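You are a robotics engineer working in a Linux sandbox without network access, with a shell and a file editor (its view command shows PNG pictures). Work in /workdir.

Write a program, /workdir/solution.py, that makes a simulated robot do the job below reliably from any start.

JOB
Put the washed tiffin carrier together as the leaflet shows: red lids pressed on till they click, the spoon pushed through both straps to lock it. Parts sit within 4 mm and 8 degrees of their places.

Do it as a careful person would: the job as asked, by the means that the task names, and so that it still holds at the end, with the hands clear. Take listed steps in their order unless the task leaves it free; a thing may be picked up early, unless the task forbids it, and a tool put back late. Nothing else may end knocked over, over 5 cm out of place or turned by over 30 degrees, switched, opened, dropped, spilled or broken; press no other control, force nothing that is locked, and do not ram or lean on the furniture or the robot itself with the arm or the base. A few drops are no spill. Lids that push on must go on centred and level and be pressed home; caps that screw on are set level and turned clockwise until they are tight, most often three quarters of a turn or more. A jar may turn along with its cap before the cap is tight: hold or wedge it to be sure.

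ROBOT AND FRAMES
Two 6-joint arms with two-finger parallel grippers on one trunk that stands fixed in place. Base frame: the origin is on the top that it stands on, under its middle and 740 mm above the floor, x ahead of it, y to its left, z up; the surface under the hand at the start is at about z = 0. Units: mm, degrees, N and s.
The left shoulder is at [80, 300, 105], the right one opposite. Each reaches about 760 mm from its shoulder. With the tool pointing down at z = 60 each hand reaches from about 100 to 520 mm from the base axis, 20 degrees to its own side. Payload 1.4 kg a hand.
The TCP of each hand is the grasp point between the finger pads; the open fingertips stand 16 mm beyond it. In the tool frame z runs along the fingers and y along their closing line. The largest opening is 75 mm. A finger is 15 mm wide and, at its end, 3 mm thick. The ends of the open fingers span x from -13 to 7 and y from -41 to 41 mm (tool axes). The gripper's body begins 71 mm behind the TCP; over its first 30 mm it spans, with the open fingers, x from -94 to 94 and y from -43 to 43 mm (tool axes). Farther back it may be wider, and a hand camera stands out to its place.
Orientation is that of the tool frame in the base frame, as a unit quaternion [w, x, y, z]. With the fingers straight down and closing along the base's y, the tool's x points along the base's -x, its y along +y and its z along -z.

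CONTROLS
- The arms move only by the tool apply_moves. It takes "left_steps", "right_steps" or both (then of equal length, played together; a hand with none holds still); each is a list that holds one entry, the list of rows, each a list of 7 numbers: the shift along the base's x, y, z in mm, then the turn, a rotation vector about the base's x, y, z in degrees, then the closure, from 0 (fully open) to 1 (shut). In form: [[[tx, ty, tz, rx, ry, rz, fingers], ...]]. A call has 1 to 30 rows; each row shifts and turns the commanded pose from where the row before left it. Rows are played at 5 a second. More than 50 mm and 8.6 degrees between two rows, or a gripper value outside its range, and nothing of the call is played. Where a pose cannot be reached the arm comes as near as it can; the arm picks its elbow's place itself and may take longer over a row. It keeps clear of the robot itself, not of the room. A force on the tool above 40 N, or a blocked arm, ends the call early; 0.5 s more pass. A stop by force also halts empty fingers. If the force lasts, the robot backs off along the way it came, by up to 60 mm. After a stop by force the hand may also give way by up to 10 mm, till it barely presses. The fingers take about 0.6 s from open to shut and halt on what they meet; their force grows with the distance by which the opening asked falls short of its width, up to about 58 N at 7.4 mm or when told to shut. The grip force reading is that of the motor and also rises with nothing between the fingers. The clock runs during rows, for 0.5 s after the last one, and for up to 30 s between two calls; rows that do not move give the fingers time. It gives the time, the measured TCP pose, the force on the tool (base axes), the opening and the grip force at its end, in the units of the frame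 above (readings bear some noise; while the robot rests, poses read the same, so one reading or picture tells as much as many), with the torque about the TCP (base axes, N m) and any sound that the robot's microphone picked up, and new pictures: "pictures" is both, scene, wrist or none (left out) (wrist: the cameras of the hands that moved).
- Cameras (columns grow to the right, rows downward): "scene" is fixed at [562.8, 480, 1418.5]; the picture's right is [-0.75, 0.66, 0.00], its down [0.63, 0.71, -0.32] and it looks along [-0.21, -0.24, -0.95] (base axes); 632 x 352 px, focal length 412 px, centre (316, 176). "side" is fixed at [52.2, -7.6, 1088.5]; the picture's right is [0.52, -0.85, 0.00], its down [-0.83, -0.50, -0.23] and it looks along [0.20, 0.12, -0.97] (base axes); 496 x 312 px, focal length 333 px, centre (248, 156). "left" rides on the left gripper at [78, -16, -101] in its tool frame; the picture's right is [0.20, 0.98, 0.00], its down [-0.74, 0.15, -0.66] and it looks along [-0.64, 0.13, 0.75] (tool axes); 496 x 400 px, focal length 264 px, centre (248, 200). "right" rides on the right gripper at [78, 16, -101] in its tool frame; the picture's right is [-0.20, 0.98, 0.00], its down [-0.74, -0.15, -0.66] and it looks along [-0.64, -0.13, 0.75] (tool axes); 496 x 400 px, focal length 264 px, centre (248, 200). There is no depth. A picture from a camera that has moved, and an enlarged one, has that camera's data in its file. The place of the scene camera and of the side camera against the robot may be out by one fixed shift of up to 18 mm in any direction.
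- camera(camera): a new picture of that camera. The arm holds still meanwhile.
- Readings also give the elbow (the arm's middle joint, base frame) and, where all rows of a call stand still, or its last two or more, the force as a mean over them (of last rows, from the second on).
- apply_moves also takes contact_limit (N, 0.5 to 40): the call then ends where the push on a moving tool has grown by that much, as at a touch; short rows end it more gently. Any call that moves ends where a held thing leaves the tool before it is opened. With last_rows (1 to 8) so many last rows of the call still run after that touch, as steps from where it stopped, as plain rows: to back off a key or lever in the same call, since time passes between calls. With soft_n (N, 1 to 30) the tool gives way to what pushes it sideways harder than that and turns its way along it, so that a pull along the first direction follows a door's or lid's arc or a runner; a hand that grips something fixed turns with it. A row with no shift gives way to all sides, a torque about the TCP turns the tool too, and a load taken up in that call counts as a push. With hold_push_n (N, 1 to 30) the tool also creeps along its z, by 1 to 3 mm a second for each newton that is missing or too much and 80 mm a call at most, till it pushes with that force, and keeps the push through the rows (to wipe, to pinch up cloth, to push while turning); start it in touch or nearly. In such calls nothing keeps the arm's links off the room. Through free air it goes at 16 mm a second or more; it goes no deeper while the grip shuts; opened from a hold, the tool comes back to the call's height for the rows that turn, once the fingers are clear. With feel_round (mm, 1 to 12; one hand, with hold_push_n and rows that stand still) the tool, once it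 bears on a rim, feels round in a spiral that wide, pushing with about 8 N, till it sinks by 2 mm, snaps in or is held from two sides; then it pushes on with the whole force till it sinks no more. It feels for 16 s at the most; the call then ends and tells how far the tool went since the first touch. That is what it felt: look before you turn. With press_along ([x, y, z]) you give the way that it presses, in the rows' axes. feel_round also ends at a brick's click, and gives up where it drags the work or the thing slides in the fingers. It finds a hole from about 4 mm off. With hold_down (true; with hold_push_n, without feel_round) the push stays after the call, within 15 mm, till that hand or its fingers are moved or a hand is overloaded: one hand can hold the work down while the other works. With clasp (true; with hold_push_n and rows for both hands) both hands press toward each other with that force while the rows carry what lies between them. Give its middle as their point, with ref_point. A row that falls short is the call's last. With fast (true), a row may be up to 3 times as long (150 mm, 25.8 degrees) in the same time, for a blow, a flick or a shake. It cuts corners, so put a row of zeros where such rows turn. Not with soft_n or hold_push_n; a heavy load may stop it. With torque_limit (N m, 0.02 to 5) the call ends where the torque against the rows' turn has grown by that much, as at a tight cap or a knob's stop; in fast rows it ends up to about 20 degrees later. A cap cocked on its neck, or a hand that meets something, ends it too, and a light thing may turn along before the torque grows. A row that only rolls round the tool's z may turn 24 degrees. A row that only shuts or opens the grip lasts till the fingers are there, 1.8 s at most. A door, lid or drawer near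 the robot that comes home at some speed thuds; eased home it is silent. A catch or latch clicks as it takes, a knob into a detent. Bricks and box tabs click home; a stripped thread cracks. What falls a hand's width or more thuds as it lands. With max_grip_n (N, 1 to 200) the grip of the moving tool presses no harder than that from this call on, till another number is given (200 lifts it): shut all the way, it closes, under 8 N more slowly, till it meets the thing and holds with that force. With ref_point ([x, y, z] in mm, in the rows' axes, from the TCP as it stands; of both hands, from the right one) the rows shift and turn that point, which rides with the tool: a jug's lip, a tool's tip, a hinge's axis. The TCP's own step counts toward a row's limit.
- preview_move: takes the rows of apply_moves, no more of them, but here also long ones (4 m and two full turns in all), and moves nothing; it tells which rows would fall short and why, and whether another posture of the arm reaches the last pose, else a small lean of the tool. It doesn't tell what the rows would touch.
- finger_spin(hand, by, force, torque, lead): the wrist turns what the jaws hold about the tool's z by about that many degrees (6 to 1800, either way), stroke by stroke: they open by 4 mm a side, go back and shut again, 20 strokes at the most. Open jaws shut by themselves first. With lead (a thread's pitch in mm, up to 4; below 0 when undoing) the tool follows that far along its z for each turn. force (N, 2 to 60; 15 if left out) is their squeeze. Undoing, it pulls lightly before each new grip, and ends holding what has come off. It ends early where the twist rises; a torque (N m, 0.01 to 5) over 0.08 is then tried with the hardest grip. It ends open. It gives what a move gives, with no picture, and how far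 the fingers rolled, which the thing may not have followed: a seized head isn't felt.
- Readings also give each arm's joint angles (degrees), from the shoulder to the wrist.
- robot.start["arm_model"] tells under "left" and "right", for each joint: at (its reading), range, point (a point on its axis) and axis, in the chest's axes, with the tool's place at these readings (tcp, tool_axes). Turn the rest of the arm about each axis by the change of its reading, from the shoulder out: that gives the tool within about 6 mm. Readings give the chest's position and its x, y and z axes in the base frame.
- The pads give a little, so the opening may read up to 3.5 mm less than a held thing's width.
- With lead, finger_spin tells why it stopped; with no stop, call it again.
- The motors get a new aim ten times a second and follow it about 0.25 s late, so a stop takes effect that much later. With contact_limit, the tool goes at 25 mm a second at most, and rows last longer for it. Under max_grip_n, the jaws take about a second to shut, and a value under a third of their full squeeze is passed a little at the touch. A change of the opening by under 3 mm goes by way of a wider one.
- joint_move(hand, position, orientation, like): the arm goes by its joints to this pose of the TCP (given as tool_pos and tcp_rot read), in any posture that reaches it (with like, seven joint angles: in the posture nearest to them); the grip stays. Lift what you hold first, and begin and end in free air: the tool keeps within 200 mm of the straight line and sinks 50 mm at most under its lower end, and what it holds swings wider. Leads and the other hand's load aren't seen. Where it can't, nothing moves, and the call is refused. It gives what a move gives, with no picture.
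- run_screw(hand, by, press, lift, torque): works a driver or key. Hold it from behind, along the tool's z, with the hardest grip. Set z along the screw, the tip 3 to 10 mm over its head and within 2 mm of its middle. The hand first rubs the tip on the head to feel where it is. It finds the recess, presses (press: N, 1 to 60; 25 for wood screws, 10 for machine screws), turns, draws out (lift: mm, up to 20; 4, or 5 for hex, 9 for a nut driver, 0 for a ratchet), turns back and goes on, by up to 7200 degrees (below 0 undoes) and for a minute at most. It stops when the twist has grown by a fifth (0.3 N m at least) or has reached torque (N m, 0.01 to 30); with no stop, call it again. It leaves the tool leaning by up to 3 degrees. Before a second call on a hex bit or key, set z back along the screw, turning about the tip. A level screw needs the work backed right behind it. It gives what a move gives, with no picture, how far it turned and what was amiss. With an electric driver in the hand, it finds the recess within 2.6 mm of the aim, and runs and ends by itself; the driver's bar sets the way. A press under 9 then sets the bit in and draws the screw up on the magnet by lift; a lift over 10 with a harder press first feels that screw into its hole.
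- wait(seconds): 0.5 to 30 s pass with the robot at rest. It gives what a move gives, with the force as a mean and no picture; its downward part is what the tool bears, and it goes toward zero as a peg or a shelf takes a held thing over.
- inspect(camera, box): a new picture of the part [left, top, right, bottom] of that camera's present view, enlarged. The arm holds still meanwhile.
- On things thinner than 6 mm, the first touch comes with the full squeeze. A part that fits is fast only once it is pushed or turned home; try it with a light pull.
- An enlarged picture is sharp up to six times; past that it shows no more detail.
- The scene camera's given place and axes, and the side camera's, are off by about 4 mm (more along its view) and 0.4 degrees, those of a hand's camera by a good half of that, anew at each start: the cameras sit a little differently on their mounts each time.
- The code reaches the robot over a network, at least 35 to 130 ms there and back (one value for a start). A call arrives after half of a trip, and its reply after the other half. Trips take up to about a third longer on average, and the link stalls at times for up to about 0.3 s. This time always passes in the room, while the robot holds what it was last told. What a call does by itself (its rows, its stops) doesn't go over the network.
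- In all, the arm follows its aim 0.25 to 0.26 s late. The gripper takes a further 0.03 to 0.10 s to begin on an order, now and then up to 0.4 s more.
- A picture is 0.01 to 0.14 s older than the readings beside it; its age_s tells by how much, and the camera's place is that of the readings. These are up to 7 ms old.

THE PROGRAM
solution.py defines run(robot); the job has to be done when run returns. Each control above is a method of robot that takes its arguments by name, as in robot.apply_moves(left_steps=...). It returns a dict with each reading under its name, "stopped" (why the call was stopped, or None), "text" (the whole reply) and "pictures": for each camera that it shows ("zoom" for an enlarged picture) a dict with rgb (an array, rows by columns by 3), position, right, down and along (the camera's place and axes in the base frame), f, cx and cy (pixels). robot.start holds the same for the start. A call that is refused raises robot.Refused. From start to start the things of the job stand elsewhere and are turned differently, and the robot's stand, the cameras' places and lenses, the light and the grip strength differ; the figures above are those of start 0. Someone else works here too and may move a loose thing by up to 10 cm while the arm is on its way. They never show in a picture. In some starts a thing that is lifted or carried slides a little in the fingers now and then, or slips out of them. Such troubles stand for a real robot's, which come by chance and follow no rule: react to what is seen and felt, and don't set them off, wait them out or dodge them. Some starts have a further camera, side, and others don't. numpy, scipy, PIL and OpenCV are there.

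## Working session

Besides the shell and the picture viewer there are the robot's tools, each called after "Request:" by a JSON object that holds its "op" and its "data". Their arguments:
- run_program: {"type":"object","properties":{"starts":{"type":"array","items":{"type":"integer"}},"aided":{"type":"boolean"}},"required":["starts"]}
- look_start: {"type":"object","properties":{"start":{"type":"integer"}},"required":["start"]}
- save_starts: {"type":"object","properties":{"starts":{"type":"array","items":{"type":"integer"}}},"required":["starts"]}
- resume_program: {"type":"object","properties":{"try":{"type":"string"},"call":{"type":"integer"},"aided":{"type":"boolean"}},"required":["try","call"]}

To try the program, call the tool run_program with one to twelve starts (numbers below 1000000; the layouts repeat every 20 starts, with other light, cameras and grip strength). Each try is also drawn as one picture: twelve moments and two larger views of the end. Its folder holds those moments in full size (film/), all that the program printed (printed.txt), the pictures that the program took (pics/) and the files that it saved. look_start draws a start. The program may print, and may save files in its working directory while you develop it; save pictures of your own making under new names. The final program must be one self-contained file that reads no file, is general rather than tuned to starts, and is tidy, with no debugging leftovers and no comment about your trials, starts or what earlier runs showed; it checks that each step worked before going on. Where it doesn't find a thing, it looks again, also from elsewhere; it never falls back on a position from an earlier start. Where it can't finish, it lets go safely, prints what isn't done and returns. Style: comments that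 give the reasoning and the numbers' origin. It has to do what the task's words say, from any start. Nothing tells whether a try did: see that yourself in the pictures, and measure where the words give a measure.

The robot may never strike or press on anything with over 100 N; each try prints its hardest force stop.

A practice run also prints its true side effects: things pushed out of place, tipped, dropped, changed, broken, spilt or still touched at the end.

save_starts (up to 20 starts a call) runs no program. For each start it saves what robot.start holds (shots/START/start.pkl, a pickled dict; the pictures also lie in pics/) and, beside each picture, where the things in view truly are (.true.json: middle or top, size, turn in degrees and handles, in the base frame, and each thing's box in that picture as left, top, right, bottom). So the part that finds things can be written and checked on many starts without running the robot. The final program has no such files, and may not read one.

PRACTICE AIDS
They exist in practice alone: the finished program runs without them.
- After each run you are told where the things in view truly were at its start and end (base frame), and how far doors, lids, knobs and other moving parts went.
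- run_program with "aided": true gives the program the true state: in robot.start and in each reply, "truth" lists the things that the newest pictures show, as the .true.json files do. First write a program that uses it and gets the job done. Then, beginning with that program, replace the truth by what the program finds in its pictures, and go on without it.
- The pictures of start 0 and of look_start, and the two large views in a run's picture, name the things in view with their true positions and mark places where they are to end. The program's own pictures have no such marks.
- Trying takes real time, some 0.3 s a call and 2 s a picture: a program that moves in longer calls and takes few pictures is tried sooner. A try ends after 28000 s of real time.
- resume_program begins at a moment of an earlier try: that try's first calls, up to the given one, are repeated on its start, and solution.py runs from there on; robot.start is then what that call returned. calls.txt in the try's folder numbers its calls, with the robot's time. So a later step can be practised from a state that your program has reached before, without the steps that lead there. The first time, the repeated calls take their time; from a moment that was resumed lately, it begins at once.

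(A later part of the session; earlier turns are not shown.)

```bash
cd /workdir && cat src/c_vision.py src/d_kinds.py src/d_overview.py
```

```text
# ======================================================================================
# Pictures, and fitting a part's edges to them
# ======================================================================================


class Picture:
    """One picture with its lens data; `frame` is the camera's pose as the robot reads it."""

    BINS = 12  # edge directions told apart in the coarse search

    def __init__(self, data):
        self.rgb = np.ascontiguousarray(data["rgb"])
        self.height, self.width = self.rgb.shape[:2]
        self.f = float(data["f"])
        self.centre = np.array([data["cx"], data["cy"]]) - 0.5  # pixel middles are at n + 0.5
        axes = np.stack([data["right"], data["down"], data["along"]], axis=1)
        self.frame = pose(data["position"], Rotation.from_matrix(axes).as_matrix())

    def pixels(self, points):
        """Where points, given in the camera's axes, show."""
        return self.centre + self.f * points[..., :2] / np.maximum(points[..., 2:], 1.0)

    def inside(self, pixels, border=3):
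        return ((pixels >= border) & (pixels < np.array([self.width, self.height]) - border)).all(-1)

    @staticmethod
    def sample(image, pixels):
        flat = pixels.reshape(-1, pixels.shape[-2], 2).astype(np.float32)
        values = cv2.remap(image, flat, None, cv2.INTER_LINEAR, borderMode=cv2.BORDER_REPLICATE)
        return values.reshape(pixels.shape[:-1] + image.shape[2:])

    def slopes(self):
        """Colour slopes along columns and rows, in units of the picture's own grain."""
        # The root evens out the contrast of edges in dark and in bright places.
        smooth = cv2.GaussianBlur(np.sqrt(self.rgb.astype(np.float32) + 8), (0, 0), 0.8)
        dx = cv2.Scharr(smooth, -1, 1, 0) / 32
        dy = cv2.Scharr(smooth, -1, 0, 1) / 32
        grain = np.percentile(norm(dx[::3, ::3]) + norm(dy[::3, ::3]), 35) / 2
        scale = np.float32(1 / np.clip(grain, 0.035, 0.08))
        return dx * scale, dy * scale

    def gaps(self):
        """For each edge direction, a map of the distance to the nearest such edge, in quarter pixels."""
        dx, dy = self.slopes
        xx, yy, xy = (np.einsum("ijk,ijk->ij", a, b) for a, b in ((dx, dx), (dy, dy), (dx, dy)))
        angle = 0.5 * np.arctan2(2 * xy, xx - yy)
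        strength = 20 * np.sqrt(np.hypot(xx - yy, 2 * xy))
        edges = cv2.Canny((strength * np.cos(angle)).astype(np.int16), (strength * np.sin(angle)).astype(np.int16),
                          45, 90, L2gradient=True) > 0
        maps = []
        for k in range(self.BINS):
            free = np.ones(edges.shape, np.uint8)
            free[edges] = np.abs(wrapped(np.degrees(angle[edges]) - 180 * k / self.BINS, 180)) > 16
            maps.append(cv2.convertScaleAbs(np.minimum(cv2.distanceTransform(free, cv2.DIST_L2, 3), 64), alpha=4))
        return np.stack(maps)

    def only(self, colour):
        """The same picture, but blind to edges that don't border on this colour (None: any)."""
        if colour is None:
            return self
        hue, spread, saturation = colour
        hsv = cv2.cvtColor(cv2.blur(self.rgb, (2, 2)), cv2.COLOR_RGB2HSV_FULL).astype(np.float32)
        right = (np.abs(wrapped(hsv[..., 0] * 360 / 256 - hue)) < spread) & (hsv[..., 1] > 255 * saturation) & (hsv[..., 2] > 25)
        near = cv2.dilate(cv2.erode(right.astype(np.uint8), np.ones((2, 2))), np.ones((9, 9)))
        result = copy.copy(self)
        result.slopes = [slope * near[..., None] for slope in self.slopes]
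        vars(result).pop("gaps", None)
        return result


def nearness(reach):
    """For each value of a map of gaps: 1 on an edge, fading over `reach` pixels."""
    return 1 / (1 + (np.arange(256, dtype=np.float32) / 4 / reach) ** 2)


def direction_bins(normals):
    return np.round(np.arctan2(normals[:, 1], normals[:, 0]) * Picture.BINS / np.pi).astype(int) % Picture.BINS


def balanced(values, labels):
    """A mean over edge points in which a small feature (a knob, a prong) counts nearly as much as a long edge."""
    _, feature, counts = np.unique(labels, return_inverse=True, return_counts=True)
    return float(np.average(values, weights=np.minimum(counts, 20)[feature] / counts[feature]))


class Outline:
    """The edge points of a shape that a camera can see, as they fall in a picture."""

    def __init__(self, picture, shape, in_camera, blockers=()):
        eye = inverse(in_camera)[:3, 3]
        points, tangents, labels = shape.edges_seen_from(eye)
        seen = carry(in_camera, points)
        keep = picture.inside(picture.pixels(seen)) & (seen[:, 2] > 20)
        for solid, solid_in_camera in blockers:
            back = inverse(solid_in_camera)
            keep[keep] = ~solid.hides(carry(back, seen[keep]), back[:3, 3])
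        points, seen, self.labels = points[keep], seen[keep], labels[keep]
        self.count = len(points)
        self.pixels = picture.pixels(seen)
        # How a point's pixel moves when the point moves along the shape's own axes.
        lens = np.zeros((self.count, 2, 3))
        lens[:, 0, 0] = lens[:, 1, 1] = 1
        lens[:, :, 2] = -seen[:, :2] / seen[:, 2:]
        lens = (lens * (picture.f / seen[:, 2])[:, None, None]) @ in_camera[:3, :3]
        along = unit(np.einsum("nij,nj->ni", lens, tangents[keep]))
        self.normals = np.stack([-along[:, 1], along[:, 0]], axis=1)
        swing = np.radians(np.cross(np.eye(3)[None], points[:, None]))
        self.motion = np.concatenate([lens, lens @ np.swapaxes(swing, 1, 2)], axis=2)
        self.across = np.einsum("ni,nij->nj", self.normals, self.motion)
        self.points = points

    def lie(self, picture, reach):
        """How well the outline lies near clear edges, from 0 to 1."""
        return balanced(self.edges_nearby(picture, reach)[1].max(axis=1), self.labels) if self.count else 0.0

    def edges_nearby(self, picture, reach):
        """Across each point: the offsets (pixels) of the picture's edges and how clear they are."""
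        offsets = np.arange(-reach, reach + 0.25, 0.5)
        spots = self.pixels[:, None] + offsets[None, :, None] * self.normals[:, None]
        nx, ny = self.normals[:, None, :1], self.normals[:, None, 1:]
        along = np.stack([-self.normals[:, 1], self.normals[:, 0]], axis=1)[:, None]
        dx, dy = (sum(picture.sample(slope, spots + k * along) for k in (-1.5, 0, 1.5)) / 3
                  for slope in picture.slopes)
        across, sideways = norm(dx * nx + dy * ny), norm(dy * nx - dx * ny)
        before, here, after = across[:, :-2], across[:, 1:-1], across[:, 2:]
        peak = (here > before) & (here >= after) & (here > 2 * sideways[:, 1:-1]) & (here > 1.6)
        vertex = 0.25 * (before - after) / np.minimum(before - 2 * here + after, -1e-6)
        return offsets[1:-1] + np.clip(vertex, -0.5, 0.5), peak * here ** 2 / (here ** 2 + 16)


class Fit:
    """A shape's pose in a camera's axes, how sure it is, and how much of the outline backs it."""

    def __init__(self, in_camera, information, matched, labels):
        self.in_camera, self.information = in_camera, information
        self.matched, self.labels = matched, labels
        self.count = len(matched)
        self.support, self.likeness = float(matched.mean()), balanced(matched, labels)


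def search_pose(picture, shape, guess, covariance, blockers, size):
    """The few poses within the uncertainty of a guess whose outlines lie best on the edges.

    A swarm of poses is drawn from the uncertainty and scored on blurred edge maps; the best
    breed the next, narrower swarm, which is scored on sharper maps.
    """
    outline = Outline(picture, shape, guess, blockers)
    if outline.count < 12:
        return []
    chosen = np.linspace(0, outline.count - 1, min(outline.count, 140)).astype(int)
    points, bins = outline.points[chosen].astype(np.float32), direction_bins(outline.normals[chosen])
    values, vectors = np.linalg.eigh(covariance)
    root = vectors * np.sqrt(np.maximum(values, 1e-12))
    effect = outline.across[chosen] @ root  # pixels across the edges for each sigma
    gains, ways = np.linalg.eigh(effect.T @ effect / len(chosen))
    gains = np.sqrt(np.maximum(gains, 1e-9))
    rng = np.random.default_rng(0)

    def scores(swarm, reach):
        steps = swarm @ root.T
        frames = np.zeros((len(swarm), 4, 4), np.float32)
        frames[:, :3, :3], frames[:, :3, 3], frames[:, 3, 3] = rotation(steps[:, 3:]), steps[:, :3], 1
        pixels = np.rint(picture.pixels(carry(guess @ frames, points))).astype(int)
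        gaps = picture.gaps[bins, np.clip(pixels[..., 1], 0, picture.height - 1), np.clip(pixels[..., 0], 0, picture.width - 1)]
        return nearness(reach)[gaps].mean(axis=1) - 0.004 * (swarm ** 2).sum(axis=1)

    def best_apart(swarm, score, spacing, count):
        spots, picked = swarm @ ways * gains, []
        score = score.copy()
        while len(picked) < count and np.isfinite(score).any():
            picked.append(int(np.argmax(score)))
            score[norm(spots - spots[picked[-1]]) < spacing] = -np.inf
        return swarm[picked]

    reaches = [r for r in (10, 5, 2.5) if r < gains.max() / 1.5] + [1.2]
    swarm = rng.normal(size=(size, 6)) * 1.3
    swarm[0] = 0
    for reach in reaches:
        for share in (1.0, 0.5):
            parents = best_apart(swarm, scores(swarm, reach), share * reach, size // 180)
            spread = np.minimum(0.6 * share * reach / gains, 0.7)
            swarm = np.repeat(parents, 50, axis=0)
            swarm += (rng.normal(size=swarm.shape) * spread) @ ways.T * (np.arange(len(swarm)) % 50 > 0)[:, None]
    return [nudged(guess, root @ best) for best in best_apart(swarm, scores(swarm, 1.2), 1.5, 1 + size // 1000)]


def refine_pose(picture, shape, start, guess, covariance, blockers=()):
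    """Least squares on the distances between outline and edges; far or faint edges count less.

    Blur makes dark things look smaller and bright ones larger. So a seventh unknown lets the
    outline swell by a fraction of a pixel, lest that be taken for a change of distance.
    """
    prior = np.pad(np.linalg.inv(covariance), (0, 1))
    prior[6, 6] = 1 / 0.35 ** 2
    current, fit = start, None
    for sigma in (2.0, 1.2, 0.8):
        outline = Outline(picture, shape, current, blockers)
        if outline.count < 12:
            return None
        spokes = outline.pixels - outline.pixels.mean(axis=0)
        across = np.column_stack([outline.across, (outline.normals * spokes).sum(axis=1) / norm(spokes).mean()])
        offsets, clarity = outline.edges_nearby(picture, 3 * sigma + 1)
        away, step = np.append(step_between(guess, current), 0), np.zeros(7)
        for _ in range(4):
            misfit = offsets - (across @ step)[:, None]
            likely = clarity * np.exp(-0.5 * (misfit / sigma) ** 2)
            likely /= likely.sum(axis=1, keepdims=True) + 0.12
            # Neighbouring points share their errors: some 30 of them are independent, each to 0.5 pixel.
            weight = min(1.0, 30 / outline.count) / 0.5 ** 2
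            information = weight * (across.T * likely.sum(axis=1)) @ across
            pull = weight * across.T @ (likely * offsets).sum(axis=1)
            step = np.linalg.solve(information + prior, pull - prior @ away)
        current = nudged(current, step[:6])
        misfit = offsets - (across @ step)[:, None]
        matched = np.minimum((clarity * np.exp(-0.5 * (misfit / 1.0) ** 2)).max(axis=1) / 0.6, 1)
        swell = information[:6, 6]
        information = information[:6, :6] - np.outer(swell, swell) / (information[6, 6] + prior[6, 6])
        fit = Fit(current, information, matched, outline.labels)
    fit.surprise = float(step_between(guess, current) @ prior[:6, :6] @ step_between(guess, current))
    fit.score = fit.support - 0.004 * fit.surprise
    return fit


def fit_pose(picture, shape, guess, covariance, blockers=(), size=3000):
    """The best fit of a shape near a guess of its pose in the camera's axes, or None."""
    starts = search_pose(picture, shape, guess, covariance, blockers, size)
    fits = [refine_pose(picture, shape, start, guess, covariance, blockers) for start in starts]
    return max((fit for fit in fits if fit), key=lambda fit: fit.score, default=None)

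# ======================================================================================
# The kinds of parts, and the ways to take hold of them
# ======================================================================================

FINGER_END = np.array([(7, 0, 16), (-5, 0, 16)], float)  # the two corners of a fingertip


def pinch(x, y, low, heading, tilt):
    """The tool's pose that has the pads at x, y and the fingers' lowest corner at the level `low`."""
    turn = hand_turn(heading, tilt)
    pad = carry(turn, (0, 0, 9))
    return shifted(turn, (x - pad[0], y - pad[1], low - carry(turn, FINGER_END)[:, 2].min()))


class Kind:
    """A kind of thing.

    It looks the same after a turn by `period` (0 if it is round), and its edges at the height
    `level` make up its outline from above. `grips` are tool poses in its axes, each with a cost
    (mm of clearance worth giving for it); between the pads it is `width` wide.
    """

    def __init__(self, name, shape, period, level=0.0, width=0.0, grips=(), colour=None):
        self.name, self.shape, self.period, self.level = name, shape, period, level
        self.width, self.colour = width, colour
        self.flat = np.ptp(shape.bounds[:, 1]) < 4
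        self.turns = np.array([upright(0, 0, 0, yaw) for yaw in range(0, 360, period or 12)])
        self.grips = np.array([grip for grip, _ in grips])
        self.costs = np.array([cost for _, cost in grips])
        self.balls = balls_round(shape, 5.0) if grips else None
        self.height = shape.bounds[1, 2]
        self.radius = norm(shape.points[:, :2]).max(initial=0)
        self.top = (np.abs(shape.points[:, 2] - level) < 1) & (np.abs(shape.tangents[:, 2]) < 0.1)
        radii = norm(shape.points[:, :2])
        self.circle = self.top.any() and np.ptp(radii[self.top]) < 3.5
        if self.circle:
            self.top &= radii > radii[self.top].max() - 0.5  # an inner edge may be lost in glare

    def fills(self, opening):
        """Whether shut fingers that stop at this opening hold the thing; the pads give by up to 3.5 mm."""
        return max(self.width - 4.5, 0.8) < opening < self.width + 4

    def covers(self, points):
        """Which of these points lie above or below the thing."""
        low, high = self.shape.bounds[:, :2]
        return norm(points[:, :2]) < high[1] if self.circle else ((points[:, :2] > low) & (points[:, :2] < high)).all(axis=1)


def round_grips(*lows):
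    return [(pinch(0, 0, low, 0, tilt), abs(tilt - 15) / 25 + extra)
            for low, extra in lows for tilt in (-20, -10, 0, 10, 20, 30, 38, 46)]


def rim_grips(height):
    """Across the wall. A tilted fin lies less far along the curved wall than an upright one."""
    middle = (TIN_RADIUS + TIN_INSIDE) / 2
    return [(pinch(middle * np.cos(np.radians(angle)), middle * np.sin(np.radians(angle)), height - 17, angle + way, tilt),
             abs(tilt - 28) / 10)
            for angle in range(30, 151, 12) for way in (-90, 90) for tilt in (10, 20, 28, 36, 44)]


def strap_grips():
    return [(pinch((STRAP_IN + STRAP_OUT) / 2, 0, 150, heading, tilt), abs(tilt - 30) / 20)
            for heading in (-90, 90) for tilt in (0, 10, 20, 30, 40, 50)]


def divider_grips():
    return [(pinch(x, 0, DIVIDER_HEIGHT - 10, 0, tilt), abs(x) / 20 + abs(tilt - 15) / 25)
            for x in (-30, -26, -22, -18, -10, 0, 12) for tilt in (0, 7, 10, 13, 16, 20, 26, 34, 42)]


def bar_grips():
    return [(pinch(x, 0, 37, 0, tilt), abs(x) / 10 + abs(tilt - 25) / 25)
            for x in (-24, -12, 0, 12) for tilt in (0, 10, 20, 28, 36, 44, 52)]


def bowl_grips():
    """Across the bowl, which stays outside the straps; from behind it, the camera looks along the shaft."""
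    return [(pinch(SPOON_BOWL + 2, 0, -6.5, heading, tilt), abs(tilt - 25) / 25 + extra)
            for heading, extra in ((180, 0), (0, 4)) for tilt in (-10, 0, 10, 18, 26, 34, 42)]


# Hue, its spread (degrees) and least saturation.
RED, ORANGE, YELLOW, GREEN = (358, 14, 0.35), (23, 12, 0.35), (45, 12, 0.45), (125, 35, 0.25)

FRAME = Kind("frame", frame_shape(), 180, 7.7, STRAP_OUT - STRAP_IN, strap_grips())
TWO_WELL_TIN = Kind("two-well tin", well_tin_shape(), 180, WELL_TIN, 2.6, rim_grips(WELL_TIN))
GROOVED_TIN = Kind("deep tin", deep_tin_shape(), 180, DEEP_TIN, 2.6, rim_grips(DEEP_TIN))
POT = Kind("pot", pot_shape(), 0, POT_HEIGHT, 45, round_grips((POT_HEIGHT - 14, 0), (POT_HEIGHT - 9, 1.5)))
POT_LID = Kind("red lid", pot_lid_shape(), 0, POT_LID_HEIGHT, 52, round_grips((2.5, 0)), RED)
LONG_DIVIDER = Kind("long divider", divider_shape(104, True), 180, DIVIDER_HEIGHT, 3, divider_grips(), GREEN)
SHORT_DIVIDER = Kind("short divider", divider_shape(92, False), 180, DIVIDER_HEIGHT, 3, divider_grips(), ORANGE)
FLAT_LID = Kind("flat lid", lid_shape(55.5, 0, 2, 7.8, 4.5, 12.8, 14), 0, 2, 15.6, round_grips((4.5, 0)))
KNOB_LID = Kind("knobbed lid", lid_shape(60.5, TIN_FOOT, 8, 15.6, 9.4, 19.6, 21), 0, 8, 31.2, round_grips((10.5, 0)))
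HANDLE = Kind("handle", handle_shape(), 180, 4, 16, bar_grips())
SPOON = Kind("spoon", spoon_shape(), 360, 0, 27, bowl_grips())
HOLDER, RESTS = Kind("holder", holder_shape(), 180), Kind("spoon rests", rests_shape(), 360)
CREAM_TRAY = Kind("cream tray", tray_shape(165, 190), 180, TRAY_RIM)
YELLOW_TRAY = Kind("yellow tray", tray_shape(165, 170), 180, TRAY_RIM, colour=YELLOW)
ROOM = Kind("room", room_shape(), 360)

# ======================================================================================
# Finding parts anywhere on the table
# ======================================================================================

TABLE = np.array([(-90.0, -620.0), (730.0, 620.0)])  # the part of the table that the arms reach


def lens_matrix(picture):
    """From a direction in the base frame to a pixel."""
    return np.array([[picture.f, 0, picture.centre[0]], [0, picture.f, picture.centre[1]], [0, 0, 1]]) @ picture.frame[:3, :3].T


def plan_view(pictures, area=TABLE):
    """Pictures from one place, pieced together and redrawn as if that camera looked straight down.

    A millimetre of the table is a pixel. Whatever is level keeps its true shape in this view.
    The first picture only fills what the others leave out.
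    """
    eye, (height, width) = pictures[0].frame[:3, 3], (area[1] - area[0]).astype(int)
    view = Picture(dict(rgb=np.zeros((height, width, 3), np.uint8), f=eye[2], cx=area[1, 1] - eye[1], cy=area[1, 0] - eye[0],
                        position=eye, right=(0, -1, 0), down=(-1, 0, 0), along=(0, 0, -1)))
    total, weights = np.full((height, width, 3), 1e-4 * pictures[0].rgb.mean(), np.float32), np.full((height, width), 1e-4, np.float32)
    for picture in pictures:
        rows, columns = (np.minimum(np.arange(n), np.arange(n)[::-1]) for n in (picture.height, picture.width))
        fading = np.minimum(np.minimum.outer(rows, columns), 25).astype(np.float32) ** 2 * (1e-4 if picture is pictures[0] else 1)
        mapping = lens_matrix(picture) @ np.linalg.inv(lens_matrix(view))
        weight = cv2.warpPerspective(fading, mapping, (width, height), flags=cv2.WARP_INVERSE_MAP | cv2.INTER_LINEAR)
        total += weight[..., None] * cv2.warpPerspective(picture.rgb, mapping, (width, height), borderMode=cv2.BORDER_REPLICATE,
                                                         flags=cv2.WARP_INVERSE_MAP | cv2.INTER_LINEAR)
        weights += weight
    view.rgb = np.rint(total / weights[..., None]).astype(np.uint8)
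    return view


def likely_places(view, kind, floor):
    """Poses at which a kind's outline from above lies best on a plan view's edges."""
    shape, step = kind.shape, 2
    # Each feature gets as many points, however short its edges are.
    features = [np.flatnonzero(kind.top & (shape.labels == label)) for label in np.unique(shape.labels[kind.top])]
    chosen = np.concatenate([f[np.linspace(0, len(f) - 1, 60 // len(features)).astype(int)] for f in features])
    points, tangents = shape.points[chosen] * (1, 1, 0), shape.tangents[chosen]
    depth = view.frame[2, 3] - floor - kind.level
    reach = norm(points).max() * view.f / depth
    # Turns that move the outline's far end by about five pixels; one turn will do for a circle.
    yaws = [0.0] if kind.circle else np.arange(0, kind.period, np.degrees(5 / reach))
    border = int(reach / step) + 2
    maps = np.pad((100 * nearness(2.0 if kind.circle else 3.0)).astype(np.int16)[view.gaps[:, ::step, ::step]], [(0, 0), (border,) * 2, (border,) * 2])
    height, width = np.array(maps.shape[1:]) - 2 * border
    best, best_yaw = np.zeros((height, width), np.float32), np.zeros((height, width))
    for yaw in yaws:
        turn = view.frame[:3, :3].T @ rotation((0, 0, yaw))
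        shifts = np.rint((points @ turn.T)[:, :2] * view.f / depth / step).astype(int) + border
        total = np.zeros((height, width), np.int16)
        for (column, row), direction in zip(shifts, direction_bins(np.cross(UP, tangents) @ turn.T)):
            total += maps[direction, row:row + height, column:column + width]
        best_yaw[total > best] = yaw
        best = np.maximum(best, total)
    best /= 100 * len(points)
    # Where edges of all directions crowd, anything fits.
    crowd = cv2.blur(maps.mean(axis=0, dtype=np.float32), (border, border))[border:-border, border:-border] / 100
    best = (best - crowd) / (1.05 - crowd)
    rows, columns = np.nonzero((best == cv2.dilate(best, np.ones((9, 9)))) & (best > 0.3))
    for k in np.argsort(-best[rows, columns])[:60]:
        across = (step * np.array([columns[k], rows[k]]) - view.centre) * depth / view.f
        top = carry(view.frame, (*across, depth))
        yield upright(*top[:2], floor, best_yaw[rows[k], columns[k]])


def overlap(kind, place, other, at):
    """Whether two things would stand in each other."""
    return any(a.covers(carry(inverse(p) @ q, b.shape.points[b.top] * 0.8)).any() for a, p, b, q in ((kind, place, other, at), (other, at, kind, place)))
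```

```bash
cd /workdir && cat src/d_planning0.py src/d_tracking.py src/e_arm.py
```

```text
# ======================================================================================
# Keeping clear: the arm as balls, the room as solids, and ways between them
# ======================================================================================

FINGERS = {side: finger_shape(side) for side in BOTH}
PALMS = {side: palm_shape(side) for side in BOTH}
# The fingertips go into tight places and are covered finely, the rest more loosely.
FINGER_BALLS = np.vstack([balls_round(solid, slack) for solid, slack in zip(FINGERS[1].solids, (1.6, 3.5, 7.0))])
PALM_BALLS = {side: np.vstack([balls_round(solid, 7.0) for solid in PALMS[side].solids]) for side in BOTH}
MM_PER_DEGREE = np.array([8.0, 8.0, 7.0, 4.5, 3.2, 2.5])  # how far each joint swings the far end of the hand
CLEAR = 30.0  # clearances are worked out up to this
ROOMY = 24.0  # with this much the arm may go at full pace
HOPELESS = -3.0  # the balls stand out of the hand by 2 to 7 mm, so a slight overlap need not be a touch


def link_rods(side, joints):
    """End points and radii of upper arm, elbow, forearm and wrist link; the forearm is set off by 60 mm."""
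    shoulder, elbow, knuckle, wrist, _ = arm_points(side, joints)
    axis = unit(np.cross(UP, (wrist - arm_foot(side)) * [1, 1, 0]))
    along, bend = unit(knuckle - elbow), np.radians(ELBOW_STRAIGHT)
    bump = elbow + 60 * (np.sin(bend) * along + np.cos(bend) * np.cross(along, axis))
    return [(shoulder, elbow, 46.0), (elbow, bump, 55.0), (bump, knuckle, 40.0), (knuckle, wrist, 42.0)]


class Obstacles:
    """Solids in the base frame, sorted out by their bounds before any exact distance is taken."""

    def __init__(self, solids):
        self.solids = list(solids)
        self.low, self.high = np.array([solid.bounds for solid in self.solids]).transpose(1, 0, 2)

    def clearance(self, middles, radii):
        """For each of several sets of balls, the least gap to anything."""
        gaps = np.full(middles.shape[:2], CLEAR)
        reach = radii + CLEAR
        low, high = (middles - reach[:, None]).transpose(2, 0, 1), (middles + reach[:, None]).transpose(2, 0, 1)
        near = ((low.min(axis=2).T[:, None] < self.high) & (high.max(axis=2).T[:, None] > self.low)).all(axis=2)
        for index in np.flatnonzero(near.any(axis=0)):
            sets = np.flatnonzero(near[:, index])
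            close = np.ones((len(sets), len(radii)), bool)
            for axis in range(3):
                close &= (low[axis, sets] < self.high[index, axis]) & (high[axis, sets] > self.low[index, axis])
            which, ball = np.nonzero(close)
            if len(ball):
                gap = self.solids[index].distance(middles[sets[which], ball]) - radii[ball]
                gaps[sets[which], ball] = np.minimum(gaps[sets[which], ball], gap)
        return gaps.min(axis=1)


class Reach:
    """What one arm can do among obstacles, with a given opening and load (balls in the tool's axes).

    Joint angles are meant as the arm reads them; `offsets` and `mount` turn them into the true pose.
    """

    def __init__(self, side, offsets, mount, solids, opening, load=None):
        self.side, self.offsets, self.mount = side, offsets, mount
        self.obstacles = Obstacles(solids)
        fingers = [FINGER_BALLS * (1, s, 1, 1) + (0, s * opening / 2, 0, 0) for s in BOTH]
        self.balls = np.vstack(fingers + [PALM_BALLS[side]] + ([] if load is None else [load]))
        # The wrist motor is always close to the forearm; what sticks out may swing into the own arm.
        self.outer = norm(self.balls[:, :3] - (-44, 0, -166)) > 110

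    def joints(self, tools):
        return joints_for(self.side, inverse(self.mount) @ tools) - self.offsets

    def tools(self, joints):
        return self.mount @ tool_pose(self.side, joints + self.offsets)

    def room(self, joints):
        return np.minimum(joint_room(joints), joint_room(joints + self.offsets))

    def clearance(self, joints):
        """The least gap (mm) between arm, hand or load and anything else, for a stack of postures."""
        return np.concatenate([self._clearance(joints[k:k + 100]) for k in range(0, len(joints), 100)] + [[]])

    def _clearance(self, joints):
        hand = carry(self.tools(joints), self.balls[:, :3])
        gap = self.obstacles.clearance(hand, self.balls[:, 3])
        rods = link_rods(self.side, joints + self.offsets)
        shares = [np.linspace(0.45, 1, 5), np.array([1.0]), np.linspace(0.15, 1, 7), np.array([1.0])]
        links = np.concatenate([a[:, None] + share[:, None] * (b - a)[:, None]
                                for (a, b, _), share in zip(rods, shares)], axis=1)
        radii = np.concatenate([[rod[2]] * len(share) for rod, share in zip(rods, shares)])
        gap = np.minimum(gap, self.obstacles.clearance(carry(self.mount, links), radii))
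        outer, sizes = hand[:, self.outer][:, ::3], self.balls[self.outer, 3][::3]
        for (a, b, radius), spare in ((rods[0], 15), (rods[2], -10)):
            own = segment_gap(outer, a[:, None], b[:, None]) - sizes - radius - spare
            gap = np.minimum(gap, own.min(axis=1))
        # Near joint 1's axis a small step of the wrist would swing the whole arm round.
        return np.minimum(gap, norm((rods[3][1] - arm_foot(self.side))[:, :2]) - 70)

    def ease(self, tools):
        """For rows of tool poses: the least clearance along each row, cut down near the joints' limits."""
        joints = self.joints(tools)
        room = self.room(joints).min(axis=1) - 1
        result = np.where(room > 0, np.minimum(3 * room, CLEAR), -np.inf)
        for k in range(tools.shape[1]):
            alive = result > HOPELESS
            result[alive] = np.minimum(result[alive], self.clearance(joints[alive, k]))
        return np.where(result > HOPELESS, result, -np.inf)

    def lead(self, start):
        """Postures that lead out of a tight place, along the straight line of the tool with most room."""
        if self.clearance(start[None])[0] >= ROOMY:
            return [start]
        ways = unit([way for way in itertools.product((-1, 0, 1), (-1, 0, 1), (0, 1)) if any(way)])
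        tool = self.tools(start)
        flat = upright(0, 0, 0, yaw_of(tool))[:3, :3]
        joints = self.joints(np.array([[shifted(tool, flat @ way * far) for far in range(10, 170, 10)] for way in ways]))
        gaps = np.full(joints.shape[:2], -np.inf)
        within = self.room(joints) > 1
        gaps[within] = self.clearance(joints[within])
        least = np.minimum.accumulate(gaps, axis=1)
        worths = np.minimum(least, 12) + np.minimum(gaps, ROOMY + 2) / 2 - np.arange(gaps.shape[1]) / 20
        way, far = np.unravel_index(np.argmax(worths), worths.shape)
        if not np.isfinite(worths[way, far]):
            return [start]
        return [start, *joints[way, far % 7:far + 1:7]]

    def route(self, start, goal):
        """Postures that lead from start to goal in straight joint moves, or None."""
        ends = self.clearance(np.array([start, goal]))
        if self.clearance(np.linspace(start, goal, int(norm((goal - start) * MM_PER_DEGREE) / 10) + 3)).min() >= min(ends.min(), ROOMY) - 1 > 8:
            return [start, goal]
        first, last = self.lead(start), self.lead(goal)
        middle = self.way(first[-1], last[-1], ROOMY) or self.way(first[-1], last[-1], 10.0)
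        return middle and first[:-1] + middle + last[-2::-1]

    def way(self, start, goal, margin):
        """Postures that lead from start to goal with a margin, or None.

        Two trees of free moves grow toward each other. Next to its ends, which may lie in tight
        places, the way needs only as much room as these have.
        """
        ends = np.array([start, goal])
        tight = self.clearance(ends)
        tight = np.minimum(0.8 * tight, tight - 1)

        def free_part(a, b):
            """How much of the move from a to b is free (0 to 1)."""
            shares = np.linspace(0, 1, int(norm((b - a) * MM_PER_DEGREE) / 14) + 2)[1:]
            for first in range(0, len(shares), 24):
                joints = a + shares[first:first + 24, None] * (b - a)
                needed = (tight + 0.1 * norm((joints[:, None] - ends) * MM_PER_DEGREE)).min(axis=1)
                blocked = np.flatnonzero(self.clearance(joints) < np.minimum(needed, margin))
                if len(blocked):
                    return shares[first + blocked[0] - 1] if first + blocked[0] else 0.0
            return 1.0

        def grow(tree, aim):
            branch = min(tree, key=lambda chain: norm((chain[-1] - aim) * MM_PER_DEGREE))
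            share = free_part(branch[-1], aim)
            if share > 0:
                tree.append(branch + [branch[-1] + (share if share == 1 else 0.8 * share) * (aim - branch[-1])])
            return share

        rng = np.random.default_rng(0)
        trees, aim = ([[start]], [[goal]]), goal
        for attempt in range(600):
            first, second = trees[attempt % 2], trees[1 - attempt % 2]
            if grow(first, aim) > 0 and grow(second, first[-1][-1]) == 1:
                chain = trees[0][-1] + trees[1][-1][-2::-1]
                break
            spread = rng.choice([60, 150, 300]) / MM_PER_DEGREE
            aim = second[rng.integers(len(second))][-1] + rng.normal(size=6) * spread
            aim = np.clip(aim, JOINT_LOW + 2 + np.abs(self.offsets), JOINT_HIGH - 2 - np.abs(self.offsets))
        else:
            return None
        for _ in range(12 if len(chain) > 2 else 0):  # cut corners
            (i, j), (u, v) = np.sort(rng.choice(len(chain) - 1, 2, replace=False)), rng.random(2)
            a, b = chain[i] + u * (chain[i + 1] - chain[i]), chain[j] + v * (chain[j + 1] - chain[j])
            if free_part(a, b) == 1:
                chain = chain[:i + 1] + [a, b] + chain[j + 1:]
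        short, at = [chain[0]], 0
        while at < len(chain) - 1:
            at = next(k for k in range(len(chain) - 1, at, -1) if k == at + 1 or free_part(chain[at], chain[k]) == 1)
            short.append(chain[at])
        return short

# ======================================================================================
# Where things are: a tree of poses, with one Kalman filter for all their errors
#
# The arms' readings are off by several degrees, and the cameras sit loosely on their mounts.
# These errors stay put, so each picture of a part also teaches the filter about the arm.
# ======================================================================================


def variances(*sigmas):
    return np.diag(np.square(np.array(sigmas, float)))


def passed_down(local):
    """How a small step of a pose shows in the axes of another that is fixed to it at `local`."""
    turn, result = local[:3, :3].T, np.zeros((6, 6))
    result[:3, :3] = result[3:, 3:] = turn
    result[:3, 3:] = turn @ np.radians(np.cross(np.eye(3), local[:3, 3])).T
    return result


class Node:
    """A pose relative to a parent (None: the base frame). Its error is a step in its own axes."""

    def __init__(self, parent, local):
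        self.parent, self.local, self.slot = parent, local, None

    @property
    def pose(self):
        return self.local if self.parent is None else self.parent.pose @ self.local

    @property
    def place(self):
        return self.pose[:3, 3]

    def own_sway(self):
        return np.eye(6)

    def correct(self, step):
        self.local = nudged(self.local, step)

    def rides_on(self, other):
        return self is other or (self.parent is not None and self.parent.rides_on(other))


class Links(Node):
    """The tool's pose from the joints. The errors: six joint offsets, and the arm's shift and tilt on its foot."""

    def __init__(self, side, joints):
        self.parent, self.slot, self.side = None, None, side
        self.home, self.errors = joints, np.zeros(11)
        self.set_joints(joints)

    def set_joints(self, joints):
        self.joints = joints
        trials = self.errors + np.vstack([np.zeros(11), 0.01 * np.eye(11)])
        mounts = np.tile(np.eye(4), (len(trials), 1, 1))
        mounts[:, :3, :3] = rotation(np.pad(trials[:, 9:], ((0, 0), (0, 1))))
        # The readings are truest where the hand starts, so the shift counts from there.
        homes = mounts @ tool_pose(self.side, self.home + trials[:, :6])
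        mounts = shifted(mounts, trials[:, 6:9] + tool_pose(self.side, self.home)[:3, 3] - homes[:, :3, 3])
        tools = mounts @ tool_pose(self.side, joints + trials[:, :6])
        self.offsets, self.mount, self.local = self.errors[:6], mounts[0], tools[0]
        steps = inverse(tools[0]) @ tools[1:]
        self._sway = np.hstack([steps[:, :3, 3], rotation_vector(steps)]).T / 0.01

    def own_sway(self):
        return self._sway

    def correct(self, step):
        self.errors = self.errors + step
        self.set_joints(self.joints)


class Part(Node):
    def __init__(self, kind, parent, local):
        super().__init__(parent, local)
        self.kind, self.shape = kind, kind.shape
        self.confirmed = False  # whether a hand's camera has seen it from close by

    @property
    def solid(self):
        return Placed(self.shape, self.pose)

    @property
    def lineage(self):
        """The part, and one after the other the parts that it stands on."""
        return [self] + (self.parent.lineage if isinstance(self.parent, Part) else [])

    @property
    def footing(self):
        return self.lineage[-1]


class Belief:
    """The joint uncertainty of all nodes."""

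    def __init__(self):
        self.nodes, self.covariance = [], np.zeros((0, 0))

    def add(self, node, *sigmas):
        size = len(self.covariance)
        node.slot = slice(size, size + len(sigmas))
        self.covariance = np.pad(self.covariance, (0, len(sigmas)))
        self.nodes.append(node)
        self.loosen(node, *sigmas)
        return node

    def loosen(self, node, *sigmas):
        self.covariance[node.slot, node.slot] += variances(*sigmas)

    def sway(self, node):
        """The step of a node's pose in the base frame for each error of the state."""
        if node is None:
            return np.zeros((6, len(self.covariance)))
        result = passed_down(node.local) @ self.sway(node.parent)
        if node.slot:
            result[:, node.slot] += node.own_sway()
        return result

    def relative(self, node, base):
        """A node's pose in the axes of another, and the sway of that."""
        local = node.pose if base is None else inverse(base.pose) @ node.pose
        return local, self.sway(node) - passed_down(local) @ self.sway(base)

    def doubt(self, node, base):
        sway = self.relative(node, base)[1]
        return sway @ self.covariance @ sway.T

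    def learn(self, node, base, found, information, doubt):
        """Take in a fit of a node's relative pose that was made with `doubt` as its prior."""
        local, sway = self.relative(node, base)
        cross = self.covariance @ sway.T
        change = cross @ np.linalg.solve(doubt, step_between(local, found))
        self.covariance -= cross @ np.linalg.solve(np.eye(6) + information @ doubt, information) @ cross.T
        self.covariance = (self.covariance + self.covariance.T) / 2
        for other in self.nodes:
            other.correct(change[other.slot])

    def assume(self, node, base, local, information):
        """Take in that a node stands at this relative pose."""
        doubt = self.doubt(node, base) + 1e-6 * np.eye(6)
        present = self.relative(node, base)[0]
        step = doubt @ np.linalg.solve(np.eye(6) + information @ doubt, information @ step_between(present, local))
        self.learn(node, base, nudged(present, step), information, doubt)

    def transform(self, node, rows):
        """Replace a node's errors by this blend of all errors."""
        self.covariance[node.slot] = rows @ self.covariance
        self.covariance[:, node.slot] = self.covariance @ rows.T

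    def hand_over(self, node, parent):
        """From now on the node moves with this parent."""
        node.local, sway = self.relative(node, parent)
        node.parent = parent
        self.transform(node, sway)

    def reset(self, node, parent, local, *sigmas):
        """Forget where a node was."""
        node.parent, node.local = parent, local
        self.transform(node, np.zeros((6, len(self.covariance))))
        self.loosen(node, *sigmas)

    def fade(self, node, kept, *sigmas):
        """Let a small error partly give way to a fresh one of the same size."""
        rows = np.zeros((6, len(self.covariance)))
        rows[:, node.slot] = kept * np.eye(6)
        self.transform(node, rows)
        node.local = nudged(np.eye(4), kept * step_between(np.eye(4), node.local))
        self.loosen(node, *np.sqrt(1 - kept ** 2) * np.array(sigmas))

# ======================================================================================
# The arms
# ======================================================================================

WIDE_OPEN = 75.0
# Upright over its foot, an arm hides little from the cameras and is out of the other's way.
REST = np.array([0.0, -15, 50, 25, 90, 0])
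FOLDED = np.array([0.0, -32, 100, 62, 90, 0])  # the same for an arm that holds a part, which stays low
WOBBLE = (0.5, 0.5, 0.5, 0.15, 0.15, 0.15)  # what fixed joint offsets leave unexplained (mm, degrees)
STICKING = np.array([0.1, 0.2, 0.2, 0.5, 0.5, 0.5])  # degrees by which friction holds each joint back
MOST_SAG = 2.0  # degrees; more than a joint gives under the weight of arm and part


class Trouble(Exception):
    """A step didn't go as planned."""


class Lost(Trouble):
    """A part isn't where it was believed to be."""

    def __init__(self, part):
        super().__init__(f"the {part.kind.name} isn't where it was")
        self.part = part


class Missing(Exception):
    """A part can't be found at all."""


class Arm:
    """One arm: what it reads, what it was last told (`aim`), and what the filter makes of it."""

    def __init__(self, name, belief, reply):
        self.name, self.side, self.belief = name, SIDE[name], belief
        # The readings are off most at the wrist: the tool is said to lie 2 to 6 degrees from them.
        self.links = belief.add(Links(self.side, self.joints_in(reply)), 0.6, 0.6, 0.6, 3.5, 1.6, 2.5, 3, 3, 3, 0.7, 0.7)
        self.tool = belief.add(Node(self.links, np.eye(4)), *WOBBLE)
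        self.camera = belief.add(Node(self.tool, camera_mount(self.side)), 1.3, 1.3, 2.8, 0.2, 0.2, 0.2)
        self.aim, self.sag, self.opening, self.held = self.joints, np.zeros(6), WIDE_OPEN, None
        self.note(reply)

    @property
    def joints(self):
        return self.links.joints

    def joints_in(self, reply):
        """The tool's pose is read more finely than the joint angles, so these are worked out from it."""
        w, x, y, z = reply[f"{self.name}_tcp_rot"]
        joints = joints_for(self.side, pose(reply[f"{self.name}_tool_pos"], Rotation.from_quat([x, y, z, w]).as_matrix()))
        listed = np.delete(reply[f"{self.name}_joint angles"], 2)
        return joints if np.abs(joints - listed).max() < 1.5 else listed

    def note(self, reply):
        joints = self.joints_in(reply)
        moved = norm((joints - self.joints) * MM_PER_DEGREE)
        if moved > 1.5:
            self.belief.fade(self.tool, np.exp(-(moved + 20) / 300), *WOBBLE)
        self.links.set_joints(joints)
        self.width = reply[f"{self.name}_grip_width"]
        self.force = np.array(reply[f"{self.name}_contact_force"])

    def joints_to(self, tool):
        """The readings at which the tool truly has this pose."""
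        return joints_for(self.side, inverse(self.links.mount) @ tool @ inverse(self.tool.local)) - self.links.offsets

    def miss(self, tool, point):
        """How far a point of the tool is from where this pose has it, and the turn that is missing."""
        here = self.tool.pose
        return carry(tool, point) - carry(here, point), rotation_vector(tool[:3, :3] @ here[:3, :3].T)

    def fingers(self):
        return [Placed(FINGERS[s], self.tool.pose @ pose((0, s * self.width / 2, 0))) for s in BOTH]

    def rods(self):
        rods = link_rods(self.side, self.joints + self.links.offsets)
        return [Rod(*carry(self.links.mount, [a, b]), radius) for a, b, radius in rods]

    def solids(self):
        return self.rods() + self.fingers() + [Placed(PALMS[self.side], self.tool.pose)]
```

```bash
cd /workdir && cat src/f_cell.py
```

```text
# ======================================================================================
# Moving and looking
# ======================================================================================

CLUTTER = 64.0  # a hand on its way stays above this level, in case a thing has been moved unseen
FIT_FLOOR = variances(0.15, 0.15, 0.15, 0.06, 0.06, 0.06)  # the shapes are no truer than this
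SEEN = 0.62  # a part counts as seen if this share of its outline lies on edges
PUSHED = (8, 8, 0, 0, 0, 8)  # how far a part may have been pushed along the table unseen (sigmas in its own axes)


class Cell:
    """The robot and what it believes of the things around it."""

    def __init__(self, robot):
        self.robot, self.belief = robot, Belief()
        self.arms = [Arm(name, self.belief, robot.start) for name in SIDE]
        self.parts, self.trays, self.room, self.stand = [], [], None, stand_solids()
        self.lenses = {name: Picture(data) for name, data in robot.start["pictures"].items()}
        self.heard, self.hazards = "", []
        for arm in self.arms:
            self.see_fingers(arm, self.lenses[arm.name])

    def other(self, arm):
        return self.arms[arm is self.arms[0]]

    def note(self, reply):
        for arm in self.arms:
            arm.note(reply)
        self.heard += f" {reply.get('heard') or ''}"

    # ---- what is in the way

    def solids(self, without=()):
        """The room and the parts, save those that ride on the given nodes."""
        room = [Placed(solid, thing.pose) for thing in [self.room, *self.trays] if thing for solid in thing.shape.solids]
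        parts = [part.solid for part in self.parts if not any(part.rides_on(node) for node in without)]
        return self.stand + room + parts + self.hazards

    def reach(self, arm, opening, without=(), load=None, extra=(), alone=False):
        """`alone` plans as if the other arm were at rest."""
        solids = self.solids([arm.tool, *without]) + list(extra) + ([] if alone else self.other(arm).solids())
        return Reach(arm.side, arm.links.offsets, arm.links.mount, solids, opening, load)

    def reach_on_the_way(self, arm, alone=False):
        load = None
        if arm.held:
            load = np.column_stack([carry(arm.held.local, arm.held.kind.balls[:, :3]), arm.held.kind.balls[:, 3]])
        return self.reach(arm, max(arm.width, arm.opening), load=load, alone=alone)

    # ---- moving

    def play(self, arm, postures, **options):
        """Command these postures one after the other, a row each. Returns why it ended early, if it did."""
        closure = float(np.clip(1 - arm.opening / WIDE_OPEN, 0, 1))
        tools = tool_pose(arm.side, np.array([arm.aim, *postures]))
        turns = rotation_vector(tools[1:, :3, :3] @ np.swapaxes(tools[:-1, :3, :3], 1, 2))
        rows = [[*step, closure] for step in np.hstack([np.diff(tools[:, :3, 3], axis=0), turns]).round(4).tolist()]
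        for first in range(0, len(rows), 30):
            try:
                reply = self.robot.apply_moves(**{f"{arm.name}_steps": [rows[first:first + 30]]}, **options)
            except self.robot.Refused as refusal:
                raise Trouble(f"the robot refused a move: {refusal}")
            self.note(reply)
            ended = reply["stopped"] or next((key for key in reply if "out of reach" in key), None)
            # After a stop the rows count from where the arm is.
            arm.aim = arm.joints if ended else postures[:first + 30][-1]
            if ended and arm.held:
                self.pause()  # if the part has slipped out, the fingers need a moment to show it
            if arm.held and not arm.held.kind.fills(arm.width):
                part, arm.held = arm.held, None
                self.belief.hand_over(part, None)
                raise Lost(part)
            if ended:
                return ended

    def pause(self):
        self.note(self.robot.wait(seconds=0.5))

    def set_opening(self, arm, opening):
        arm.opening = min(opening, WIDE_OPEN)
        self.play(arm, [arm.aim, arm.aim])

    def travel(self, arm, goal):
        """Go to a posture by a free way."""
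        if norm((goal - arm.joints) * MM_PER_DEGREE) < 15:
            return
        reach = self.reach_on_the_way(arm)
        reach.obstacles = Obstacles(reach.obstacles.solids + [Hull(corners((-2e3, 2e3), (-2e3, 2e3), (-9, CLUTTER - ROOMY)))])
        way = reach.route(arm.joints, goal)
        if way is None:
            raise Trouble(f"no free way for the {arm.name} arm")
        postures = []
        for a, b in zip(way, way[1:]):
            # Rows stay well under 50 mm and 8.6 degrees, and are shorter where there is little room.
            # They are halved at either end, and a row of rest follows, lest the trailing arm cut the corner.
            joints = np.linspace(a, b, 11)
            pace = np.clip(reach.clearance(joints[1:-1]).mean() / ROOMY, 0.3, 0.8 if arm.held else 1.0)
            tools = tool_pose(arm.side, joints)
            steps = inverse(tools[:-1]) @ tools[1:]
            count = int(10 * max(norm(steps[:, :3, 3]).max() / 44, norm(rotation_vector(steps)).max() / 7.8) / pace) + 1
            shares = np.append(np.arange(count) + 0.5, [count, count]) / count
            postures += list(a + shares[:, None] * (b - a) + arm.sag)
        ended = self.play(arm, postures)
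        if ended:
            raise Trouble(f"the {arm.name} arm was stopped on its way: {ended}")

    def rest(self, arm):
        posture = FOLDED if arm.held else REST
        if norm((arm.joints - posture) * MM_PER_DEGREE) > 60:
            self.travel(arm, posture)

    def glide(self, arm, tool, point=(0, 0, 0), slack=0.3, **options):
        """Make a short move toward a true pose of the tool, so that above all `point` gets to its place.

        The wrist's joints stick most, and each of their jerks throws the tool a millimetre off. So
        they stay as they are while they are right within `slack` degrees, and the three big joints
        make up for that. Each joint is aimed ahead by its friction; what is then left is taken for sag.
        """
        exact = arm.joints_to(tool)
        if joint_room(exact) < -4:
            raise Trouble(f"the {arm.name} arm can't reach that far")
        start = arm.joints
        moving = np.abs(exact - start) > [0, 0, 0, slack, slack, slack]
        goal = np.where(moving, exact, start)
        places = carry(tool_pose(arm.side, np.vstack([exact, goal + np.eye(4, 6, -1)])), [point])[:, 0]
        goal[:3] += np.linalg.solve((places[2:] - places[1]).T, places[0] - places[1])
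        ahead = np.clip((goal - start) * [0.25, 0.25, 0.25, 9, 9, 9], -STICKING, STICKING)
        step = step_between(*tool_pose(arm.side, np.array([start, goal])))
        count = int(max(norm(step[:3]) / 8, norm(step[3:]) / 4)) + 1
        ended = self.play(arm, list(np.linspace(start, goal, count + 1)[1:] + ahead + arm.sag), **options)
        if not ended and norm(arm.force) < 8:
            arm.sag = np.clip(arm.sag + 0.4 * moving * (goal - arm.joints), -MOST_SAG, MOST_SAG)
        return ended

    def settle(self, arm, tool, tolerance, point=(0, 0, 0), slack=0.5, tries=6):
        """Glide till a point of the tool is within the tolerance of its place; its height counts half."""
        for _ in range(tries):
            shift, turn = arm.miss(tool, point)
            if norm(shift * (1, 1, 0.5)) < tolerance and norm(turn) < 1.6 * slack:
                return
            ended = self.glide(arm, tool, point, slack)
            if ended:
                raise Trouble(f"the {arm.name} hand was stopped: {ended}")

    # ---- looking

    def snap(self, name, box=None):
        if box is None:
            return Picture(self.robot.camera(camera=name)["pictures"][name])
        return Picture(self.robot.inspect(camera=name, box=[int(side) for side in box])["pictures"]["zoom"])

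    def photograph(self, arm, *parts):
        """A picture of these parts, enlarged to about two pixels a millimetre if they are far away."""
        self.pause()
        lens, size = self.lenses[arm.name], np.array(self.lenses[arm.name].rgb.shape[1::-1])
        points = np.vstack([carry(self.belief.relative(part, arm.camera)[0], part.shape.points[::5]) for part in parts])
        distance = max(points[:, 2].min(), 50)
        doubt = max(np.sqrt(np.trace(self.belief.doubt(part, arm.camera)[:3, :3])) for part in parts)
        low, high = np.clip(bounds_of(lens.pixels(points), (12 + 2 * doubt) * lens.f / distance), 0, size)
        share = max(((high - low) / size).max(), lens.f / distance / 2.2)
        if share > 0.75:
            return self.snap(arm.name)
        corner = np.clip((low + high - share * size) / 2, 0, size * (1 - share))
        return self.snap(arm.name, [*corner, *(corner + share * size)])

    def blockers(self, camera, part):
        """The solids that may stand between a camera and a part, in the camera's axes."""
        solids = self.stand + [other.solid for other in self.parts if other is not part]
        if self.room and part is not self.room:
            solids.append(Placed(self.room.shape.solids[0], self.room.pose))  # the leaflet
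        for arm in self.arms:
            solids += arm.fingers() + [Placed(RAIL, arm.tool.pose)] if camera.rides_on(arm.camera) else arm.solids()
        low, high = np.array([solid.bounds for solid in solids]).transpose(1, 0, 2)
        ends = carry(part.pose, bounds_of(part.shape.points))
        near = segment_gap((low + high) / 2, camera.place, ends.mean(axis=0)) < (norm(high - low) + norm(ends[1] - ends[0])) / 2
        back = inverse(camera.pose)
        return [(solid, back) for solid, chosen in zip(solids, near) if chosen]

    def see_fingers(self, arm, picture):
        """The fingers' outline tells how the camera sits on its mount."""
        guess, doubt = self.belief.relative(arm.tool, arm.camera)[0], self.belief.doubt(arm.tool, arm.camera) + FIT_FLOOR
        fit = fit_pose(picture, finger_edges(arm.width, arm.side), guess, doubt)
        if fit and fit.support > 0.45:
            self.belief.learn(arm.tool, arm.camera, fit.in_camera, fit.information, doubt)

    def see(self, picture, camera, part, play=None, loose=None, enough=SEEN):
        """Fit a part in a picture and learn from it. Returns the fit, or None if the part isn't there.

        If it doesn't fit well where it should be, it (or `loose`, on which it rides) may have
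        shifted by `play` (six sigmas).
        """
        (guess, sway), blockers = self.belief.relative(part, camera), self.blockers(camera, part)
        doubt = self.belief.doubt(part, camera) + FIT_FLOOR
        fit = fit_pose(picture, part.shape, guess, doubt, blockers)
        if play is not None and not (fit and fit.support > 0.85 and fit.surprise < 10):
            sway = sway[:, (loose or part).slot]
            more = doubt + sway @ variances(*play) @ sway.T
            wider = fit_pose(picture, part.shape, guess, more, blockers)
            # With this much freedom a few edge points always find something to lie on.
            if wider and wider.support >= enough and wider.count >= 45 and (not fit or wider.score > fit.score + 0.09):
                self.belief.loosen(loose or part, *play)
                fit, doubt = wider, more
        if not fit or fit.support < enough or fit.surprise > 40:
            return None
        self.belief.learn(part, camera, fit.in_camera, fit.information, doubt)
        part.confirmed = True
        return fit

    def viewpoints(self, arm, spot, distances=(210, 290, 400), slopes=(20, 35, 50, 65, 80)):
        """Free postures from which the hand's camera has a spot in view, just beyond the fingertips or beside what they hold."""
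        tools = []
        for heading, slope, aside in itertools.product(range(0, 360, 20), slopes, (0, -24, 24) if arm.held else [0]):
            # The camera looks 41 degrees ahead of the fingers; they leave its view free up to 8 degrees short of that.
            turn = hand_turn(heading + aside, 69 - slope)
            sight = rotation((0, 0, heading)) @ rotation((0, slope, 0)) @ [1, 0, 0]
            tools += [shifted(turn, spot - distance * sight - (turn @ arm.camera.local)[:3, 3]) for distance in distances]
        reach = self.reach_on_the_way(arm)
        tools = np.array(tools)
        tools = tools[(tools[:, 2, 3] > CLUTTER + 25) & (reach.room(reach.joints(tools)) > 6)]
        joints = reach.joints(tools)
        return joints[reach.clearance(joints) > 26]

    def in_view(self, picture, camera, part):
        """The share of a part's outline that a picture should show."""
        in_camera = self.belief.relative(part, camera)[0]
        shown = Outline(picture, part.shape, in_camera, self.blockers(camera, part)).count
        return shown / max(len(part.shape.edges_seen_from(inverse(in_camera)[:3, 3])[0]), 1)

    def sights(self, arm, part, views):
        """For each posture: the share of a part that the hand's camera would see, and the camera's place in the part's axes."""
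        shares, eyes, present = [], [], arm.joints
        for joints in views:
            arm.links.set_joints(joints)
            shares.append(self.in_view(self.lenses[arm.name], arm.camera, part))
            eyes.append(carry(inverse(part.pose), arm.camera.place))
        arm.links.set_joints(present)
        return np.array(shares), np.reshape(eyes, (-1, 3))

    def views_of(self, arm, part, near):
        """Postures from which a part shows well and from close by, the best first; `near` is where the arm goes next."""
        tool, reach = tool_pose(arm.side, near), self.reach_on_the_way(arm)
        back = unit(tool[:3, 0] * (1, 1, 0))
        views = joints_for(arm.side, np.array([shifted(tool, far * back + up * UP)
                                               for far in (50, 100, 160) for up in (-30, 0, 40)]))
        views = views[reach.room(views) > 2]
        views = np.vstack([views[reach.clearance(views) > 20], self.viewpoints(arm, carry(part.pose, (0, 0, part.kind.height / 2)))])
        views = views[np.argsort(norm((views - near) * MM_PER_DEGREE))[:60]]
        shares, eyes = self.sights(arm, part, views)
        worths = np.minimum(shares, 0.75) - norm((views - near) * MM_PER_DEGREE) / 3000 - norm(eyes) / 2000
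        return views[[k for k in np.argsort(-worths) if shares[k] > 0.2]]

    def calibrate(self, arm, frame):
        """Look at the frame and what stands round it from very different postures."""
        views = self.viewpoints(arm, carry(frame.pose, (0, 0, 60)), (270, 350, 430))
        taken = [views[np.argmin(norm((views - np.median(views, axis=0)) * MM_PER_DEGREE))]]
        # Should the frame have been moved since the survey, that mustn't be taken for an error of the cameras.
        self.belief.loosen(frame, 20, 20, 0, 0, 0, 10)
        sightings = 0
        for attempt in range(7):
            self.travel(arm, taken[-1])
            self.pause()
            picture = self.snap(arm.name)
            if self.see(picture, arm.camera, frame, PUSHED):
                sightings += 1
                for part in self.parts if sightings > 1 else ():
                    near = part.kind.radius and norm(part.place - arm.camera.place) < 450
                    if part is not frame and near and self.in_view(picture, arm.camera, part) > 0.7:
                        self.see(picture, arm.camera, part, PUSHED, enough=0.7)
            if sightings == 4 or attempt - sightings >= 2:
                break
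            taken.append(views[np.argmax(norm(views[:, None] - taken).min(axis=1))])
        if sightings < 2:
            raise Lost(frame)
```

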